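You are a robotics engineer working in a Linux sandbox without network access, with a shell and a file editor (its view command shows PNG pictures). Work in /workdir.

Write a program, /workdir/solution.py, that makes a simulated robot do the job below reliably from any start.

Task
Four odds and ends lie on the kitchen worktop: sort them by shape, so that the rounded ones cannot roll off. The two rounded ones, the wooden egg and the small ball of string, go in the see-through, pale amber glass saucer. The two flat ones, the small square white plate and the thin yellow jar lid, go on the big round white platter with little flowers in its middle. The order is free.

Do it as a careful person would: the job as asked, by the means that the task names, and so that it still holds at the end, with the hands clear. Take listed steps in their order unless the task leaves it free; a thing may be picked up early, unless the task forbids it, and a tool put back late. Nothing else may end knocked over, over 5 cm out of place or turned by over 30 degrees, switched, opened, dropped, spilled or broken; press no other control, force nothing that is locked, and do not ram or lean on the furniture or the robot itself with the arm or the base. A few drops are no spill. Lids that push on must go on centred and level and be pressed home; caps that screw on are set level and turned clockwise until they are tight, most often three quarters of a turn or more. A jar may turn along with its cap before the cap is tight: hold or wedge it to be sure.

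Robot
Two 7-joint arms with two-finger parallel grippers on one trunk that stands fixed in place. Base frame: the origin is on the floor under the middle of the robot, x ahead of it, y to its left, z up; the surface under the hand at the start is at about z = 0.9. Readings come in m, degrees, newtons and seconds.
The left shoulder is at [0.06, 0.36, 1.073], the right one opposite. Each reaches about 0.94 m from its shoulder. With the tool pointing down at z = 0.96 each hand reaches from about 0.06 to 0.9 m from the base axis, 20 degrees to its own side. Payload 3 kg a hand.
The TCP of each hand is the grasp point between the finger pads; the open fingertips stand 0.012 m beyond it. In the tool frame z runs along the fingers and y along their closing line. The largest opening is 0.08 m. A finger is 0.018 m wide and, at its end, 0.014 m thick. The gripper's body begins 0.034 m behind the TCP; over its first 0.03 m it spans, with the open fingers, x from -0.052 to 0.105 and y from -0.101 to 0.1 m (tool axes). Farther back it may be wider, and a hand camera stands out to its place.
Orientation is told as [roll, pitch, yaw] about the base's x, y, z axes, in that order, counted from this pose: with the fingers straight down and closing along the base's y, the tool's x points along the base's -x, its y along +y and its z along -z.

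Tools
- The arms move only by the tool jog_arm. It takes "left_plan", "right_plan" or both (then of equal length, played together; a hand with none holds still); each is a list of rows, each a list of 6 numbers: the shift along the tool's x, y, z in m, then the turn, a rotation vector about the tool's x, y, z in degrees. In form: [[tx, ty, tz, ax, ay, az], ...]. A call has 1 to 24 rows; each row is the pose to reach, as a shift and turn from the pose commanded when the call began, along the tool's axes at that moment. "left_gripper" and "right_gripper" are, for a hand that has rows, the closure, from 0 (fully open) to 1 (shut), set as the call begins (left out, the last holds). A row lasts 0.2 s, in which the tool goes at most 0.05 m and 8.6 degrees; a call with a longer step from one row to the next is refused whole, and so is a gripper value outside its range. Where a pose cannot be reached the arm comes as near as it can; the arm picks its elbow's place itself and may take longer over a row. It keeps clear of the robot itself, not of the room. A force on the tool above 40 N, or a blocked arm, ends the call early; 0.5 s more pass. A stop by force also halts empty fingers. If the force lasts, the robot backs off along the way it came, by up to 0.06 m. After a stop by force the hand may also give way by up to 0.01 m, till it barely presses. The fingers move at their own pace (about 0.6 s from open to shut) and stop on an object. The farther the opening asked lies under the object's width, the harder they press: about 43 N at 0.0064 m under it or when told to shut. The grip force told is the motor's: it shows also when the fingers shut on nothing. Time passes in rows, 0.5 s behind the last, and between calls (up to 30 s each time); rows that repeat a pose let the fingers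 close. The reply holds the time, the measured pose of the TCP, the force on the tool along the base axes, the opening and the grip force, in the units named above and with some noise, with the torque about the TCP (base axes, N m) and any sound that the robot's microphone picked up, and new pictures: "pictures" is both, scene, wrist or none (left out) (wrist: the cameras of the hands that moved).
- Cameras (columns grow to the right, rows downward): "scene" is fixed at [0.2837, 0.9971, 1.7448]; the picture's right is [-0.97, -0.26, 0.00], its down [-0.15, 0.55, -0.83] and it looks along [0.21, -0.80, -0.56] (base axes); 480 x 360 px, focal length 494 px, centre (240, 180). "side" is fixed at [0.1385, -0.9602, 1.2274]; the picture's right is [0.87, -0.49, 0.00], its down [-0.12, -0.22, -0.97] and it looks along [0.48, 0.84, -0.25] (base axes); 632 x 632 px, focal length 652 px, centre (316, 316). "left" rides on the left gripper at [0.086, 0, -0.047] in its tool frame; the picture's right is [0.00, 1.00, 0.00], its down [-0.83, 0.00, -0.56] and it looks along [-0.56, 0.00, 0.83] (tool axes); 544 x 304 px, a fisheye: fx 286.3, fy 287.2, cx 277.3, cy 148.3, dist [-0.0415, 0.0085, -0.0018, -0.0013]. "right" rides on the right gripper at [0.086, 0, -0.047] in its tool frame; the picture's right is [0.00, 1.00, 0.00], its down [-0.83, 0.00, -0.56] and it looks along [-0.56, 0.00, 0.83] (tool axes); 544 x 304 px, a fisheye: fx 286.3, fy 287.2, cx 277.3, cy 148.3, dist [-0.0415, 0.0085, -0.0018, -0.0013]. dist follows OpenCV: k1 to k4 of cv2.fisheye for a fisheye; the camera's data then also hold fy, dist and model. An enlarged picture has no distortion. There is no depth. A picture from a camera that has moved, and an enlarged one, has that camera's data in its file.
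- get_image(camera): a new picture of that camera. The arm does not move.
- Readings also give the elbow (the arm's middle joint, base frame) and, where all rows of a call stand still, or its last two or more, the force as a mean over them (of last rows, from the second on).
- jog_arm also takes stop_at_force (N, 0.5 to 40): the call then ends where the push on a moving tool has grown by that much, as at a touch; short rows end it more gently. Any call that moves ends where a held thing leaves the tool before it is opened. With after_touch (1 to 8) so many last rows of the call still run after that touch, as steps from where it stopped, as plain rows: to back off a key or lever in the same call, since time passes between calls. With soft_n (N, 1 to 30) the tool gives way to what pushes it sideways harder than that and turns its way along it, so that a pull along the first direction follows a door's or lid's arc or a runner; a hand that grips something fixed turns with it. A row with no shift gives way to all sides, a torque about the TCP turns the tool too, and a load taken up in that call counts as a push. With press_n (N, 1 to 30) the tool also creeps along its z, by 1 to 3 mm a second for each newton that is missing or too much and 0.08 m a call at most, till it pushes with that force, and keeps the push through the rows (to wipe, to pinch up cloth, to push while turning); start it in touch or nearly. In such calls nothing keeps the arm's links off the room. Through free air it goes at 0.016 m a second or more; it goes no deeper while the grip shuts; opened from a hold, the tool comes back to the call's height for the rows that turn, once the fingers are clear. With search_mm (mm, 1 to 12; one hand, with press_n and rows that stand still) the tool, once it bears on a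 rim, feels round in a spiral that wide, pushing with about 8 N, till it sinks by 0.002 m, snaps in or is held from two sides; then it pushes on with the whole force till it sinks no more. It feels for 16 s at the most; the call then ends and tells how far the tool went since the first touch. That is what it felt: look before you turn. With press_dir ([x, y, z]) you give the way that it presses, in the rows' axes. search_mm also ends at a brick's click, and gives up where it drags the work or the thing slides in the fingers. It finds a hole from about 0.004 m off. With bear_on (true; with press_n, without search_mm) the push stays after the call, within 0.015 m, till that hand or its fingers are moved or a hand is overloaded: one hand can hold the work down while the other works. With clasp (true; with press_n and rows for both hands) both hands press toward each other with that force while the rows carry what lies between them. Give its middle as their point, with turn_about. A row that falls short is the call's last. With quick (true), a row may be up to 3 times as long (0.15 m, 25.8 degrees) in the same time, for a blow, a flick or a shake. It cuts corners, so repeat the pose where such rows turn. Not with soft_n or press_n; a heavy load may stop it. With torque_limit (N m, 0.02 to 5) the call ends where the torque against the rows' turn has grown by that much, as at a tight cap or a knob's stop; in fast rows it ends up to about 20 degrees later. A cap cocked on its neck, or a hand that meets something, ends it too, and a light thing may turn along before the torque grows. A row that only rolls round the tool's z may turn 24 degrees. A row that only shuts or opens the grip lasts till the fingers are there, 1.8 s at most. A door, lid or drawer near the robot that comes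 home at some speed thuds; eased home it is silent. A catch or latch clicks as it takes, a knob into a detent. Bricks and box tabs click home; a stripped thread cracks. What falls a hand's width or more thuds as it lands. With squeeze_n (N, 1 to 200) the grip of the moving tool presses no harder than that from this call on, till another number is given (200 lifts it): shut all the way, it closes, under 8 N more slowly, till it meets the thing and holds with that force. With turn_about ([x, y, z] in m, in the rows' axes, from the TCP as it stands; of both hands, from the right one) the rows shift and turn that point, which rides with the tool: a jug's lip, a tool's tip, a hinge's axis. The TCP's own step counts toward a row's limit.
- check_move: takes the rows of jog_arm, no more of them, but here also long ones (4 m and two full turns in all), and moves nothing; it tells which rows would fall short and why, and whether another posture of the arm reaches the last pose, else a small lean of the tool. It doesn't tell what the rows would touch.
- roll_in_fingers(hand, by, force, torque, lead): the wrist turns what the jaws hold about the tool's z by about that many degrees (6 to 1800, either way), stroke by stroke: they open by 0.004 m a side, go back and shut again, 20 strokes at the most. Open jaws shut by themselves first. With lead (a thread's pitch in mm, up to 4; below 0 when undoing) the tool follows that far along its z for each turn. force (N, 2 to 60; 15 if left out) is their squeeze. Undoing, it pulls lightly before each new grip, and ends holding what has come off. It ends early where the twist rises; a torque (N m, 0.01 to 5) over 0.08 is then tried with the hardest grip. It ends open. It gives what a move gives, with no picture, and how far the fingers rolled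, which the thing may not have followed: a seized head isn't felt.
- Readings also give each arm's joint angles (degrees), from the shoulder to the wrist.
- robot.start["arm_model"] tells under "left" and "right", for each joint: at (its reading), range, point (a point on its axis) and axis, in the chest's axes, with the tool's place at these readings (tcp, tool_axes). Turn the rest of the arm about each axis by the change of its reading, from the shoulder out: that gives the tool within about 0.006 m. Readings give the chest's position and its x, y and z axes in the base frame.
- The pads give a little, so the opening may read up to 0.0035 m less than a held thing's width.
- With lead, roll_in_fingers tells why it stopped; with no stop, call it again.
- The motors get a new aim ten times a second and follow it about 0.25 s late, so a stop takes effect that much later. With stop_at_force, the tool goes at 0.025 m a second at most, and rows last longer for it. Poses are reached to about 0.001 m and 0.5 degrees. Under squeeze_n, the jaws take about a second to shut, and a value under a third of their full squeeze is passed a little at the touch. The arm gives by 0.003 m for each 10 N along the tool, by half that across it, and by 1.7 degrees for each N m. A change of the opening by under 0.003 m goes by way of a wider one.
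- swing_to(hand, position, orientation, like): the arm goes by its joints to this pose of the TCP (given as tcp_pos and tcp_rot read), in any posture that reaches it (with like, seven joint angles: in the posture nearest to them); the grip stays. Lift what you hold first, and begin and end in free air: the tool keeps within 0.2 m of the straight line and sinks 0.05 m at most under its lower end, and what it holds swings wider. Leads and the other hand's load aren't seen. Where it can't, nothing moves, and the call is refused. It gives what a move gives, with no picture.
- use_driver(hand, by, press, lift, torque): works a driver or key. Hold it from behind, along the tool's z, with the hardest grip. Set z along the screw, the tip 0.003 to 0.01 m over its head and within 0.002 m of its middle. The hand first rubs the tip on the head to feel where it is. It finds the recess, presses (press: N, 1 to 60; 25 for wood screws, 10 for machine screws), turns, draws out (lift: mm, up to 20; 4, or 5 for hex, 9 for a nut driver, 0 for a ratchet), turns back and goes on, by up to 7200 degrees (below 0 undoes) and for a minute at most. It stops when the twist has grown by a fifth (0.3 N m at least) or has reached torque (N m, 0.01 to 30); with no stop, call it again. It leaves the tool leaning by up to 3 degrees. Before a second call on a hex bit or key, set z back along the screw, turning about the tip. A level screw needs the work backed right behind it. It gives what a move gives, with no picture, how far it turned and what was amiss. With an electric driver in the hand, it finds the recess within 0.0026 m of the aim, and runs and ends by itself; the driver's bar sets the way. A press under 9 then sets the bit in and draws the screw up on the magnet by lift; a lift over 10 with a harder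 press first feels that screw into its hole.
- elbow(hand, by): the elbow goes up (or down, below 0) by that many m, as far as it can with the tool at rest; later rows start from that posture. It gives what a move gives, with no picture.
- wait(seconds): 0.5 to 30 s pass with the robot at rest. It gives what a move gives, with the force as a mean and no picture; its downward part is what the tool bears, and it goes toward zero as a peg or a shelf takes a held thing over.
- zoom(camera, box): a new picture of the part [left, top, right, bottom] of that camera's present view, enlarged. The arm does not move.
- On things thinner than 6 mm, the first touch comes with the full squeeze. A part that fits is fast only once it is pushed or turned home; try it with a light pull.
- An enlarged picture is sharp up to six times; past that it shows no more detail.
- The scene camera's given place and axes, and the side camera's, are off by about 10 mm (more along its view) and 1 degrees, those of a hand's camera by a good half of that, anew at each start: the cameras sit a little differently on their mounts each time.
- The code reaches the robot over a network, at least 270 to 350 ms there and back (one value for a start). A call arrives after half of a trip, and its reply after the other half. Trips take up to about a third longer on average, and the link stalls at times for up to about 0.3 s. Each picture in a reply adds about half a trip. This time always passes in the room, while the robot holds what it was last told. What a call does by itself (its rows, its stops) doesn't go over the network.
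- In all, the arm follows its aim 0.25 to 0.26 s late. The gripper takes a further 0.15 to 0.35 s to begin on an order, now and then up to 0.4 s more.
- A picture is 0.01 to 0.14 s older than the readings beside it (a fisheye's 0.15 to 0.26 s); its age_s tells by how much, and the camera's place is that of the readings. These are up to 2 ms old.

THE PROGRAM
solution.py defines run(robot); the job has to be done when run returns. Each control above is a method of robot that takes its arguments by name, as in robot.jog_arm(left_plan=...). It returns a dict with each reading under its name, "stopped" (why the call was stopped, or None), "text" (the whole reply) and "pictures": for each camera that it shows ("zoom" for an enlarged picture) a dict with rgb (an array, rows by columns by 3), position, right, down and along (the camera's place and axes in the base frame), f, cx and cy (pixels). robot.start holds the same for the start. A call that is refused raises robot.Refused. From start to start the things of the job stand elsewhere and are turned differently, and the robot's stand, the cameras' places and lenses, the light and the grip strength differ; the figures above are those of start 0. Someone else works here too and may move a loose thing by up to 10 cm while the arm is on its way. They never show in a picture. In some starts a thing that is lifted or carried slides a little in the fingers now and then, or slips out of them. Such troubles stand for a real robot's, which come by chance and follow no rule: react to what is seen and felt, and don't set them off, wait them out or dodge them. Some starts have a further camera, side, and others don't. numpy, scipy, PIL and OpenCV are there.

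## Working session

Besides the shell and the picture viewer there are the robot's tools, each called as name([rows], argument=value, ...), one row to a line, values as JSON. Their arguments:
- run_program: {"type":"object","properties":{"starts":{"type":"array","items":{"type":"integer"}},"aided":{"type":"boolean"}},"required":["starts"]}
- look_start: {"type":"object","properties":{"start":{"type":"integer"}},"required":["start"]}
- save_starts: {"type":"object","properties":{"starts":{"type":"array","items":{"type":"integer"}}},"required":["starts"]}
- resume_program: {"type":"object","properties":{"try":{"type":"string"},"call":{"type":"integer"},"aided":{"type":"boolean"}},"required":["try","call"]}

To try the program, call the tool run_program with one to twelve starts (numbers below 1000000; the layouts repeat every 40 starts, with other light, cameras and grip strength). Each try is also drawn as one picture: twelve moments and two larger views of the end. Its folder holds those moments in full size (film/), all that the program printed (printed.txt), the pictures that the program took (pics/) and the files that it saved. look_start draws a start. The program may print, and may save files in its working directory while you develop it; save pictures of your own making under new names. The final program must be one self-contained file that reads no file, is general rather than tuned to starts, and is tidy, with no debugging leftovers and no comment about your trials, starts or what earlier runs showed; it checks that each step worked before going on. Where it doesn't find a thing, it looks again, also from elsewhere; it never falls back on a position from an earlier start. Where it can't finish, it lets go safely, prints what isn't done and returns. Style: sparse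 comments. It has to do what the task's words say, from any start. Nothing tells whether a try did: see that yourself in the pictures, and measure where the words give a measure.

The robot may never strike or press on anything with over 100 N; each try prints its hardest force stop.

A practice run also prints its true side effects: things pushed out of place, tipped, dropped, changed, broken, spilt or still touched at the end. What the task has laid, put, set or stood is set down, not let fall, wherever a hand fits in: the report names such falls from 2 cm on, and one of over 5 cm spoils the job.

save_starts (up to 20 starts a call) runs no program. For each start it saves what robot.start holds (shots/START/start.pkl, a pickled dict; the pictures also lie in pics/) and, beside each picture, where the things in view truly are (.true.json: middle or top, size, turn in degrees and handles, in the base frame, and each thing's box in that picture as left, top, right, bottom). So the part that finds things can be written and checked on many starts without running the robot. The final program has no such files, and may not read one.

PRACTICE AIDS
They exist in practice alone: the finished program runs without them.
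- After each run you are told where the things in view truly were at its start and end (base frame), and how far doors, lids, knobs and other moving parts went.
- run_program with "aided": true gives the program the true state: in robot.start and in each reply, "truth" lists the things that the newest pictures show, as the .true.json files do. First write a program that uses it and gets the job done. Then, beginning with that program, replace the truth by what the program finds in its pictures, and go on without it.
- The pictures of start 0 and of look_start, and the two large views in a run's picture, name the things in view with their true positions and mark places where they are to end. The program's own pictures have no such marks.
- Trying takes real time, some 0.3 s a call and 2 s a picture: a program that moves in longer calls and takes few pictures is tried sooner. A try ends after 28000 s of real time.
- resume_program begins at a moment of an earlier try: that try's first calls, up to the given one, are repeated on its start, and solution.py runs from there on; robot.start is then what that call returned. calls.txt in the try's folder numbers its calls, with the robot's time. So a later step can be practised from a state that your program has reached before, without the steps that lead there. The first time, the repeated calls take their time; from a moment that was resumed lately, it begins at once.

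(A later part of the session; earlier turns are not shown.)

```bash
cd /workdir && cat src/e_job.py
```

```text
# ---------------------------------------------------------------------------------- planning

def tilted(holds, spot):
    """Hand poses, given from the foot of a level thing, for the thing as it lies at the spot."""
    axis = np.cross(UP, thing_axes(spot)[2])
    tilt = axis / np.sinc(np.arcsin(np.linalg.norm(axis)) / np.pi)
    positions = spot[:3] + Rotation.from_rotvec(tilt).apply(holds[..., :3])
    return np.concatenate([positions, holds[..., 3:] + np.degrees(np.roll(tilt, 1))], -1)


@dataclass
class Grasp:
    kind: Kind
    spot: np.ndarray
    hold: np.ndarray
    gap: float

    @property
    def pose(self):
        return tilted(self.hold, self.spot)

    @property
    def release_gap(self):
        return self.gap if self.kind in FLAT else self.gap - 0.008

    def carried(self, rests, turns, lean_shares):
        """Hand poses and spots once the thing is turned by `turns` degrees and put at `rests`."""
        spin = np.exp(1j * np.radians(turns))
        aside, lean = complex(*self.hold[:2]) * spin, complex(*self.hold[4:]) * spin * lean_shares
        positions = rests[:, :3] + np.c_[aside.real, aside.imag, np.full(len(rests), self.hold[2])]
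        return (np.c_[positions, self.hold[3] + turns, lean.real, lean.imag],
                np.c_[rests[:, :3], self.spot[3] + np.radians(turns), rests[:, 4:]])


def grasps(space, kind, spot, may_lean):
    """The ways to take a thing from above, best first; the square plate is pinched by its rim."""
    bearing, turn = space.arm.bearing(spot), np.degrees(spot[3])
    step = {PLATE: 90, LID: 15}.get(kind, 7.5)
    yaws = (turn or bearing) + np.arange(-450, 450, step)
    pitches = np.arange(-48, 49, 6) if may_lean else 0
    rolls = 0 if kind in FLAT else np.arange(-24, 25, 8)
    lifts = {EGG: (-0.0045, 0.001, 0.008), BALL: (0.002, 0.008)}.get(kind, 0.002)
    yaw, pitch, roll, height, offset = grid(yaws[abs(yaws - bearing) < 210], pitches, rolls, lifts,
                                            (0.0475, -0.0475) if kind is PLATE else 0.0)
    costs = abs(yaw - bearing) / 70 + abs(pitch) / 12 + abs(roll) / 4 + 400 * height
    across = heading(np.radians(yaw + 90))
    if kind in FLAT:
        lean = np.radians(abs(pitch))
        height += kind.floor_height + FINGERTIP * np.cos(lean) + 0.0095 * np.sin(lean)
        gaps = np.full(len(yaw), 0.026 if kind is PLATE else FULL_GAP)
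        costs += 5 * abs(across @ spot[4:]) * (kind is LID)
    else:
        askew = np.radians(yaw - turn) * (turn != 0)
        height += kind.height / 2
        gaps = np.minimum(2 * extent(kind, askew + np.pi / 2) + 0.02, FULL_GAP)
        costs += 4 * abs(np.sin(2 * askew)) + 3 * np.sin(askew) ** 2
    holds = posed(np.c_[offset[:, None] * across, height], yaw, pitch, roll)
    poses = tilted(holds, spot)
    for blocked in space.room.blocked_grasps:
        alike = (rotation(poses)[..., 1] @ rotation(blocked)[:, 1]) ** 20
        costs += 15 * alike * (apart(poses, blocked) < 0.02)
    best = space.approachable(poses, costs, gaps, -0.002)
    return (Grasp(kind, spot, holds[i], gaps[i]) for i in best)


def upright_grasp(space, kind, spot):
    return next(grasps(space, kind, spot, may_lean=False), None)


def settings(space, grasp, rests, place_costs):
    """(hand pose, spot) for the ways to set a grasped thing down at the rests, best first."""
    lean = np.linalg.norm(grasp.hold[4:])
    shares = 1 if grasp.kind in FLAT or not lean else (1, 0.6, 0.2)
    index, turns, shares = grid(np.arange(len(rests)), np.arange(-330, 331, 15), shares)
    poses, spots = grasp.carried(rests[index], turns, shares)
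    twists = poses[:, 3] - space.arm.bearing(spots)
    costs = (place_costs(index, spots) + abs(turns) / 60 + abs(twists) / 120
             + (1 - shares) * lean / (3 if grasp.kind is BALL else 8))
    best = space.approachable(poses, costs, grasp.release_gap, 0.001)
    return ((poses[i], spots[i]) for i in best)


def dish_settings(room, space, grasp):
    """On the dish's flat floor, clear of its other thing, or out of that thing's way."""
    kind, dish, partner = grasp.kind, GOALS[grasp.kind], PARTNERS[grasp.kind]
    centre, shoulder = room.spots[dish], space.arm.shoulder

    def place_costs(_, spots):
        rim = reach(kind, spots, centre)
        costs = 300 * np.maximum(0, rim.max(1) - dish.floor_radius - 0.004)
        if room.holds(dish, partner):
            gap = gap_between(kind, spots, partner, room.spots[partner])
            costs += 400 * np.maximum(0, 0.012 - gap) + 15 * apart(spots, centre)
            costs[gap < 0] = np.inf
        else:
            costs += 250 * np.maximum(-0.005, rim.min(1))
            for place in (shoulder, room.spots.get(partner, shoulder)):
                costs += np.maximum(0, unit((spots - centre)[:, :2]) @ unit(place[:2] - centre[:2]))
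        return np.where(rim.max(1) < dish.radius - 0.012, costs, np.inf)

    radii, angles = grid(np.linspace(0.2, 0.9, 8) * dish.floor_radius, ALL_ROUND[::3])
    places = centre[:2] + radii[:, None] * heading(angles)
    return settings(space, grasp, room.rests(kind, places), place_costs)


def free_settings(room, space, grasp, users):
    """On bare worktop near the thing, well inside its edges and within the users' reach."""
    size = extent(grasp.kind, ALL_ROUND).max()
    places, inside = room.worktop(bare=True)
    rests = room.rests(grasp.kind, places)
    footprints = cKDTree(space.points[:, :2], balanced_tree=False)
    around = footprints.query(places, distance_upper_bound=0.2)[0]
    usable = (rests[:, 2] == room.level) & (inside > size + 0.02) & (around > size + 0.012)
    for arm in users:
        usable &= abs(apart(places, arm.shoulder) - 0.555) < 0.205
    costs = (100 * np.maximum(0, size + 0.045 - around) + 100 * np.maximum(0, size + 0.05 - inside)
             + 6 * apart(places, grasp.spot))
    best = np.flatnonzero(usable)[np.argsort(costs[usable])]
    best = best[np.sort(thinned(rests[best, :3], 0.02))][:40]
    return settings(space, grasp, rests[best], lambda index, _: costs[best][index])


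# ----------------------------------------------------------------------------------- the job

class Job:
    def __init__(self, robot):
        self.arms = [Arm(robot, side) for side in HANDS]
        self.room = Room()
        self.setbacks = Counter()
        self.tracked, self.current, self.confirmed = set(), set(), set()
        self.scouted = np.zeros((0, 2))

    # Moving

    def space(self, arm, *ignored, ample=WORKING_ROOM):
        return Space(arm, self.room, self.room.obstacles(arm.held, *ignored), ample)

    def travel(self, space, goal, onward=()):
        """Go to the goal if there is a clear way; tell whether there was."""
        way = space.route(goal, onward)
        if way:
            space.arm.follow(way, stride=0.016 if space.arm.held else 0.03)
        return bool(way)

    def park(self, arm):
        spaces = (self.space(arm, ample=ample) for ample in (LOOKING_ROOM, WORKING_ROOM))
        if not arm.parked and not any(self.travel(space, arm.home) for space in spaces):
            raise Setback(f"the {arm.side} arm has no clear way back")

    def make_room(self, arm):
        for other in self.arms:
            if other is not arm:
                self.park(other)

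    # Looking

    def scan(self, arm, base):
        """Take a stereo pair from here and from `base` further along the closing line."""
        first = arm.view()
        arm.follow([shifted(arm.pose, base * rotation(arm.pose)[:, 1])])
        views = [first, arm.view()]
        limbs = np.vstack([other.limbs() for other in self.arms if other is not arm])
        self.room.add(arm.mount.stereo(views), limbs)
        return views

    def scan_from(self, space, pose, base):
        arm, side = space.arm, base / 2 * rotation(pose)[:, 1]
        ends = np.array([shifted(pose, -side), shifted(pose, side)])
        if arm.leeway(ends).min() > -1 and space.clearance(ends, arm.gap).min() > 0.5 * space.ample:
            self.make_room(arm)
            if self.travel(space, ends[0], ends[1:]):
                return self.scan(arm, base)
        return []

    def overview(self, arm, radius, bearing, yaw, pitch):
        """Scan from high up; angles count toward the other arm."""
        place = arm.shoulder[:2] + radius * heading(np.radians(bearing * arm.mirror))
        pose = posed(np.r_[place, self.room.level + 0.28], yaw * arm.mirror, pitch)
        return self.scan_from(self.space(arm, ample=LOOKING_ROOM), pose, 0.07)

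    def survey(self):
        """Map the worktop from above and note where each thing seems to be."""
        for arm in self.arms:
            self.scan(arm, -0.06 * arm.mirror)
        for arm in self.arms:
            self.overview(arm, 0.41, 38, 38, 10)
            self.overview(arm, 0.41, 4, 4, -5)
        self.guess()
        for arm in sorted(self.arms, key=lambda a: apart(a.shoulder, self.middle())):
            missing = any(kind not in self.room.spots for kind in (*DISHES, *GOALS))
            if missing and self.overview(arm, 0.33, 0, -60, 0):
                self.guess()

    def guess(self):
        for kind in (*DISHES, *GOALS):
            if kind not in self.room.spots:
                for value, spot in self.sightings(kind, self.room.views(), self.reachable())[:1]:
                    if value > kind.sure:
                        self.room.note(kind, spot)

    def middle(self):
        return np.mean([spot[:2] for spot in self.room.spots.values()] or [(0.6, 0.0)], 0)

    def reachable(self):
        places = self.room.worktop()[0]
        return places[np.min([apart(places, arm.shoulder) for arm in self.arms], 0) < 0.95]

    def look(self, target, size, angle, rise=0.0):
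        """A close stereo pair of a place `rise` above the worktop, from `angle` degrees aside."""
        swing, back, height, pitch = grid((0, 20, -20, 40, -40, 65, -65),
                                          (-0.03, 0, 0.04, 0.08, 0.12, 0.17, 0.23),
                                          (0.12, 0.15, 0.2), (0, 12, 24))
        slant = np.degrees(np.arctan2(back + 0.086, height - rise + 0.047))
        behind_fingers = np.maximum(0, slant - pitch - 40)
        costs = (abs(swing - angle) / 20 + (abs(slant - max(18, 220 * size)) + behind_fingers) / 6
                 + pitch / 12 + 25 * abs(height - rise - min(0.11 + 0.6 * size, 0.2)))
        arms = sorted(self.arms, key=lambda a: apart(target, a.shoulder) + 0.1 * a.parked)
        for arm in arms:
            yaw, space = arm.bearing(target) + swing, self.space(arm, ample=LOOKING_ROOM)
            places = target[:2] - back[:, None] * heading(np.radians(yaw))
            poses = posed(np.c_[places, self.room.level + height], yaw, pitch)
            for i in islice(space.ranked(poses, costs, arm.gap, 0.045), 8):
                views = self.scan_from(space, poses[i], 0.05)
                if views:
                    return views
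        return []

    def scout(self, kind):
        """Look closely at tall clutter beside a thing's way; from afar its smooth parts are lost."""
        way = np.linspace(self.room.spots[kind], self.room.spots[GOALS[kind]], 20)[:, :2]
        for angle in (0, 40, -40):
            points = self.room.clutter()
            places = points[points[:, 2] > self.room.level + TALL, :2]
            distances = cKDTree(way).query(places)[0]
            distances[cKDTree(self.scouted).query(places)[0] < 0.1] = np.inf
            if distances.min(initial=np.inf) < 0.19:
                self.scouted = np.r_[self.scouted, [places[distances.argmin()]]]
                self.look(self.scouted[-1], 0.12, angle, rise=0.08)

    def sightings(self, kind, views, places):
        """(likeness, spot) pairs, best first, but none where the other rounded thing is tracked."""
        tracked = {thing: self.room.spots[thing] for thing in self.tracked}
        taken = tracked.get(PARTNERS[kind] if kind in ROUNDED else None, (np.inf, np.inf))
        rests = self.room.rests(kind, places[apart(places, taken) > 0.03])
        still_standing = kind is BALL and not self.setbacks[kind]
        spots = np.vstack([rests + (0, 0, 0, turn, 0, 0) for turn in kind.turns
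                           if not (turn and still_standing)])
        found = detect(kind, spots, views, 12 if kind in ROUNDED else 6, tracked.get(kind))
        return [(value, spot) for value, spot in found if apart(spot, taken) > 0.03]

    def recognise(self, kind, views, near, radius, allowance=0.0):
        """The thing's spot in the views, on the worktop and within the radius, or None."""
        places = disc(near, radius, 0.003)
        off_worktop = cKDTree(np.vstack([self.reachable(), near[:2]])).query(places)[0] > 0.01
        found = self.sightings(kind, views, places[~off_worktop])
        return next((spot for value, spot in found if value > kind.sure - allowance), None)

    def track(self, kind, spot):
        """Note where a thing surely is; what lay in a dish has gone along with it."""
        shift = (spot - self.room.spots.get(kind, spot)) * [1, 1, 0, 0, 0, 0]
        if np.linalg.norm(shift) > 0.008:
            for thing in GOALS:
                if GOALS[thing] is kind and self.room.holds(kind, thing):
                    self.room.note(thing, self.room.spots[thing] + shift)
        self.room.note(kind, spot)
        self.tracked.add(kind)

    def find(self, kind):
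        """Look where a thing most likely is, until a close look bears out a sure sighting."""
        known, places = self.room.spots.get(kind), self.reachable()
        if known is None:
            middle, clues = self.middle(), self.sightings(kind, self.room.views(), places)
        else:
            middle, clues = known, [(0.85, known)]
        clues += [(kind.sure - 0.2, place) for place in places[thinned(places, 0.13)]]
        visited = np.zeros((0, 2))

        def promise(clue):
            value, place = clue
            visits = (apart(visited, place) < (0.04 if value > kind.sure else 0.1)).sum()
            return value - 0.25 * (apart(place, middle) + visits)

        for attempt in range(14):
            value, target = max(clues, key=promise)
            angle = (0, 40, -40)[(attempt + self.setbacks[kind]) % 3]
            views = self.look(target, kind.radius, angle)
            spot = self.recognise(kind, views, target, 0.13)
            if spot is not None and value > kind.sure and apart(spot, target) < 0.05:
                self.track(kind, spot)
                return views
            places, visited = self.reachable(), np.r_[visited, [target[:2]]]
            clues += self.sightings(kind, views, places[apart(places, target) < 0.35])[:3]
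        raise Setback(f"the {kind.name} is nowhere to be seen")

    def inspect(self, dish):
        """Look at a dish and confirm which of its things lie in it."""
        things = [kind for kind in GOALS if GOALS[kind] is dish]
        self.confirmed -= set(things)
        views = self.find(dish)
        for kind in things:
            if self.room.holds(dish, kind):
                spot = self.recognise(kind, views, self.room.spots[dish], dish.radius + 0.03)
                if spot is not None and apart(spot, self.room.spots[kind]) < 0.05:
                    self.track(kind, spot)
                    self.confirm(kind)
        self.current.add(dish)

    def confirm(self, kind):
        """A thing is in its place if it lies within its dish's rim, and not on its partner."""
        dish, partner, spots = GOALS[kind], PARTNERS[kind], self.room.spots
        overlap = 0.004 if kind in FLAT else 0.012
        stacked = (partner in self.confirmed
                   and gap_between(kind, spots[kind], partner, spots[partner]) < -overlap)
        if self.room.holds(dish, kind) and not stacked:
            self.confirmed.add(kind)

    # Choosing

    def destinations(self, space, grasp, helper):
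        if not helper:
            return dish_settings(self.room, space, grasp)
        theirs = self.space(helper, grasp.kind)
        options = islice(free_settings(self.room, space, grasp, (space.arm, helper)), 200)
        return ((pose, spot) for pose, spot in options if upright_grasp(theirs, grasp.kind, spot))

    def plans(self, kind):
        """(arm, grasp, helper); with a helper, the arm only brings the thing within its reach."""
        spot, dish = self.room.spots[kind], self.room.spots[GOALS[kind]]
        near, far = sorted(self.arms, key=lambda a: apart(dish, a.shoulder))
        direct = sorted(self.arms, key=lambda a: apart([spot, dish], a.shoulder).max())
        for may_lean in (False, True) if kind in FLAT else (True,):
            for arm, helper in [(arm, None) for arm in direct] + [(far, near)]:
                if helper and upright_grasp(self.space(helper, kind), kind, spot):
                    continue
                space = self.space(arm, kind)
                for grasp in islice(grasps(space, kind, spot, may_lean), 10):
                    if next(self.destinations(space, grasp, helper), None):
                        yield arm, grasp, helper

    # Handling

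    def check_hold(self, arm):
        low, high = {PLATE: (0.0015, 0.014), LID: (0.068, 0.0795)}.get(arm.held, (0.030, 0.064))
        if not low < arm.gap < high:
            raise Setback(f"the {arm.held.name} is not in the fingers")

    def pick(self, arm, grasp):
        """From above the thing: look once more, go down round it, grip and lift."""
        kind, axes = grasp.kind, rotation(grasp.pose)
        spot = self.recognise(kind, [arm.view()], grasp.spot, 0.06)
        if spot is None or apart(spot, grasp.spot) > 0.009:
            raise Setback(f"the {kind.name} is no longer where it was")
        across = axes[:, 1] * [1, 1, 0]
        grasp.spot = shifted(grasp.spot, across * (across @ (spot - grasp.spot)[:3]))
        self.current.clear()
        if not (self.straddle if kind in FLAT else self.descend)(arm, grasp):
            self.room.blocked_grasps.append(grasp.pose)
            arm.follow([backed(grasp.pose, APPROACH)], stride=0.01)
            raise Setback(f"the hand met something on its way down to the {kind.name}")
        arm.grip(0)
        arm.held, arm.load = kind, (surface(kind, grasp.spot) - grasp.pose[:3]) @ axes
        self.check_hold(arm)
        rise = max(self.room.level + CARRY - grasp.spot[2], 0.034)
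        arm.nudge(rise * axes[:, 2] / axes[2, 2])
        self.check_hold(arm)

    @staticmethod
    def descend(arm, grasp):
        """Feel down along the fingers; tell whether they got round the thing."""
        arm.settle(backed(grasp.pose, APPROACH)[:3], 0.002)
        arm.feel(grasp.pose[:3] - arm.measured[:3], creep=0.008)
        return (grasp.pose - arm.measured)[:3] @ rotation(grasp.pose)[:, 2] < 0.006

    @staticmethod
    def straddle(arm, grasp):
        """Feel down to what a flat thing lies on; a finger that lands on the thing moves aside."""
        goal, across, up = grasp.pose[:3], rotation(grasp.pose)[:, 1], thing_axes(grasp.spot)[2]
        for aside in (0.0, 0.0013, -0.0013, 0.0026, -0.0026, 0.004, -0.004):
            arm.settle(goal + aside * across + 0.016 * up, 0.0006 if grasp.kind is LID else 0.002)
            arm.feel(up * ((goal - arm.measured[:3]) @ up - 0.007))
            if (arm.measured[:3] - goal) @ up < 0.0045:
                arm.nudge(0.001 * up)
                return True
            arm.nudge(0.005 * up)
        return False

    def hover(self, space, options):
        """Carry the thing over the first of the settings that has a clear way."""
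        for pose, spot in islice(options, 12):
            above = shifted(pose, UP * (self.room.level + CARRY - spot[2]))
            if self.travel(space, above, [pose]):
                self.check_hold(space.arm)
                return pose, spot
        raise Setback(f"there is no clear way to set the {space.arm.held.name} down")

    def dish_stayed(self, arm, dish):
        """Look at the dish past the held thing; if it has been moved, note that."""
        before = self.room.spots[dish]
        spot = self.recognise(dish, [arm.view(WIDE_BOX)], before, 0.12, allowance=0.1)
        if spot is None:
            self.tracked.discard(dish)
            raise Setback(f"the {dish.name} is no longer where it was")
        if apart(spot, before) < 0.02:
            return True
        self.track(dish, spot)
        return False

    def set_down(self, arm, grasp, pose, spot):
        arm.settle(np.r_[pose[:2], arm.measured[2]], 0.002)
        arm.feel(UP * (pose[2] - 0.01 - arm.measured[2]))
        self.check_hold(arm)
        if arm.measured[2] > pose[2] + 0.02:
            raise Setback(f"something is in the way under the {grasp.kind.name}")
        self.track(grasp.kind, spot)
        self.release(arm, grasp.release_gap)

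    def release(self, arm, gap):
        arm.held = arm.load = None
        arm.grip(gap)
        arm.follow([backed(arm.pose, APPROACH)], stride=0.01)

    def let_go(self, arm, grasp):
        """After a setback: set down what is still held, and get the open hand clear."""
        if arm.held:
            arm.grip(0)
        if arm.held and arm.gap > 0.0015:
            try:
                arm.nudge(UP * max(0.0, grasp.pose[2] + CARRY - arm.pose[2]))
                space = self.space(arm)
                options = free_settings(self.room, space, grasp, [arm])
                self.set_down(arm, grasp, *self.hover(space, options))
                return
            except Setback:
                if arm.held and arm.gap > 0.0015:
                    arm.feel(UP * (grasp.pose[2] - 0.01 - arm.measured[2]))
        if arm.held:
            below = arm.in_base_frame(arm.load.mean(0))
            self.room.note(arm.held, self.room.rests(arm.held, below[None, :2])[0])
        arm.held = arm.load = None
        if arm.pose[2] < grasp.pose[2] + APPROACH / 2:
            self.release(arm, grasp.gap)

    def transfer(self, kind):
        """Take a thing to its dish or, if no arm can do that alone, to where the other arm can."""
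        dish = GOALS[kind]
        self.find(kind)
        self.confirm(kind)
        if kind in self.confirmed:
            return
        self.scout(kind)
        for arm, grasp, helper in islice(self.plans(kind), 10):
            self.make_room(arm)
            if abs(arm.gap - grasp.gap) > 0.002:
                arm.grip(grasp.gap)
            if self.travel(self.space(arm), backed(grasp.pose, APPROACH), [grasp.pose]):
                break
        else:
            raise Setback(f"there is no way to take the {kind.name}")
        try:
            self.pick(arm, grasp)
            for _ in range(3):
                space = self.space(arm)
                pose, spot = self.hover(space, self.destinations(space, grasp, helper))
                if helper or self.dish_stayed(arm, dish):
                    break
            self.set_down(arm, grasp, pose, spot)
        except Setback:
            self.tracked.discard(kind)
            self.let_go(arm, grasp)
            raise
        if not helper:
            self.inspect(dish)
            if kind not in self.confirmed:
                raise Setback(f"the {kind.name} is not seen in its place")

    def attempt(self, step, *arguments):
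        try:
            step(*arguments)
        except Setback as trouble:
            print(f"Setback: {trouble}.")
            return False
        return True

    def next_up(self):
        """The thing to move or the dish to look at next; after two setbacks others go first."""
        left = [kind for kind, dish in GOALS.items() if kind not in self.confirmed
                and self.setbacks[kind] < 6 and self.setbacks[dish] < 3]
        if left:
            kind = min(left, key=lambda thing: self.setbacks[thing] // 2)
            return kind if GOALS[kind] in self.tracked else GOALS[kind]
        return next((d for d in DISHES if d not in self.current and self.setbacks[d] < 3), None)

    def work(self):
        self.attempt(self.survey)
        for kind in islice(iter(self.next_up, None), 40):
            if not self.attempt(self.inspect if kind in DISHES else self.transfer, kind):
                self.setbacks[kind] += 1
        for arm in self.arms:
            self.attempt(self.park, arm)


def run(robot):
    job = Job(robot)
    job.work()
    for kind, dish in GOALS.items():
        if kind in job.confirmed:
            print(f"Done: the {kind.name} lies in its place, the {dish.name}.")
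        else:
            print(f"NOT done: the {kind.name} is not seen in its place, the {dish.name}.")
```

```bash
cd /workdir && cat dev/debug.py; ls runs | tr '\n' ' '
```

```text
# ---- development wrapper
import pickle as _pk, time as _time, traceback as _tb
_LOG=[]; _TXT=[]; _STATES=[]
def _say(*a):
    _TXT.append(' '.join(str(x) for x in a))
_r=lambda a,n=3:np.round(np.asarray(a,float),n).tolist()
_JOB=[None]; _SPY=[None]
def _truth(kind):
    N={EGG:'darning egg',BALL:'small ball of kitchen string',LID:'spare jar lid',PLATE:'pulp tray',SAUCER:'amber glass saucer',PLATTER:'floral cake platter'}
    return _TRUE.get(N[kind])
_TRUE={}
class _Spy:
    def __init__(s,robot): s._r=robot; s.start=robot.start; s.Refused=robot.Refused; s.n=0; s.t=0; s._see(robot.start)
    def _see(s,r):
        for t in r.get('truth',[]) or []: _TRUE[t['name']]=t
    def __getattr__(s,name):
        f=getattr(s._r,name)
        def g(**k):
            s.n+=1
            try: r=f(**k)
            except s.Refused as e: _say('REFUSED',name,str(e)[:200]); raise
            s._see(r); s.t=r.get('t',s.t)
            if name=='check_move' and 'short' in r['text']: _say('  check:',r['text'][:170])
            if name=='jog_arm':
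                h='left' if 'left_plan' in k else 'right'
                o={a[-7:]:round(b,2) for a,b in k.items() if 'plan' not in a and a!='squeeze_n'}
                extra=[l for l in r['text'].split('\n') if not l.startswith(('left_','right_','chest','t:','left joints','right joints','stopped in','stops so far'))]
                st=(r['stopped'] or '')
                if 'as much as was asked' in st: st=st[11:17]+' TOUCH'
                _say(f"   #{s.n} t{s.t} {h[0]} n{len(k[h+'_plan'])}",r[h+'_tcp_pos'],r[h+'_tcp_rot'],'gap',r[h+'_finger_gap'],r[h+'_grasp_force'],'F',r[h+'_contact_force'],o or '',st[:200])
                if extra: _say('  EXTRA',s.n,extra)
            return r
        return g
_view0=Arm.view
def _view(self,box=NORMAL_BOX):
    v=_view0(self,box); v.id=len(_LOG)
    _LOG.append(dict(png=cv2.imencode('.png',v.rgb)[1],f=v.f,middle=v.middle,axes=v.given_axes,origin=v.given_origin,open=np.packbits(v.open),hand=self.side,call=self.robot.n,truth=dict(_TRUE),shift=self.mount.shift,turn=self.mount.turn))
    return v
Arm.view=_view
_DET=[]
_detect0=detect
def detect(kind,feet,views,count,known):
    t=_time.process_time(); found=_detect0(kind,feet,views,count,known); T=_truth(kind)
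    uniq=[]
    for v,s in found:
        if all(apart(s,u)>0.01 for _,u in uniq): uniq.append((v,s))
    _DET.append(dict(kind=kind.name,views=[v.id for v in views],centre=feet.mean(0),radius=apart(feet,feet.mean(0)).max(),found=uniq,truth=T,known=known,level=_JOB[0].room.level,spots={k.name:s for k,s in _JOB[0].room.spots.items()},mounts=[(v.mount.shift,v.mount.turn) for v in views]))
    e='' if T is None or not uniq else f"err {_r((uniq[0][1][:2]-T['centre'][:2])*1000,0)}"
    _say(f"  detect {kind.name.split()[-1]}{'' if known is None else '*'} v{[v.id for v in views]}",' | '.join(f"{v:.2f} {_r(s[:2])}" for v,s in uniq[:2]),'tint',_r(tint(kind,uniq[0][1],views)[1:],2) if uniq else '',e,f'{_time.process_time()-t:.1f}s')
    return found
def _state(tag):
    j=_JOB[0]
    _STATES.append(dict(tag=tag,call=_SPY[0].n,raised=np.float32(j.room.raised),level=j.room.level,history=[(k.name,s) for k,s in j.room.history],poses=[a.pose for a in j.arms],gaps=[a.gap for a in j.arms]))
def _wrap(cls,name,fmt):
    f=getattr(cls,name)
    def g(self,*a,**k):
        _say(name,f'@{_SPY[0].n} t{_SPY[0].t}',fmt(self,*a,**k))
        try: return f(self,*a,**k)
        except Setback as e:
            if not getattr(e,'said',0):
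                _say('SETBACK',e); e.said=1
                if len(_STATES)<8: _state(str(e))
            raise
    setattr(cls,name,g)
_wrap(Job,'transfer',lambda s,k:k.name+f' level {s.room.level:.4f} '+' '.join(f"{a.side[0]}{_r(a.mount.shift*1000,1)}" for a in s.arms))
_wrap(Job,'inspect',lambda s,k:k.name)
_wrap(Job,'pick',lambda s,a,g:f"{a.side} {g.kind.name} {_r(g.pose[:3])} {_r(g.pose[3:],0)} gap {g.gap:.3f} clear {_r(s.space(a,g.kind).clearance(g.pose[None],g.gap)[0])}")
_wrap(Job,'set_down',lambda s,a,g,p,sp:f"{_r(p[:3])} {_r(p[3:],0)} spot {_r(sp)} clear {_r(s.space(a).clearance(p[None],g.release_gap)[0])}")
_look0=Job.look
def _look(self,target,size,angle,rise=0.0):
    v=_look0(self,target,size,angle,rise)
    if rise or not v: _say('  scout' if rise else '  nolook',_r(target[:2]),[x.id for x in v],[_r(a.pose,2) for a in self.arms if not a.parked])
    return v
Job.look=_look
_wrap(Job,'let_go',lambda s,*a:'')
_init0=Job.__init__
def _init(self,robot): _init0(self,robot); _JOB[0]=self
Job.__init__=_init
_run0=run
def run(robot):
    spy=_SPY[0]=_Spy(robot); t=_time.process_time()
    try: _run0(spy)
    except Exception: _say(_tb.format_exc()); print(_tb.format_exc()[-700:])
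    j=_JOB[0]
    _say('END cpu',round(_time.process_time()-t),'views',len(_LOG),'calls',spy.n,'t',spy.t)
    open('trace.txt','w').write('\n'.join(_TXT)+'\n')
    _pk.dump(dict(views=_LOG,det=_DET,states=_STATES,raised=np.float32(j.room.raised),clutter=np.float32(j.room.clutter()),level=j.room.level,mounts={a.side:(a.mount.shift,a.mount.turn) for a in j.arms}),open('log.pkl','wb'))
003_start0 004_start0 005_start0 005_start1 005_start39 006_start0 007_start0 008_start1 008_start10 008_start2 009_start1 009_start10 009_start11 009_start24 009_start32 009_start35 010_start11 010_start37 011_start40 011_start48 011_start50 011_start53 011_start56 011_start62 011_start64 011_start72 012_start112 012_start41 012_start42 012_start45 012_start46 012_start49 012_start50 012_start75 013_start112 013_start50 013_start72 014_start112 014_start41 014_start45 014_start49 014_start51 014_start53 014_start72 014_start90 015_start41 016_start45 017_start45 018_start20 019_start17 020_start17 021_start14 021_start21 021_start25 021_start3 021_start36 021_start7 022_start36 022_start54 022_start60 022_start7 
```

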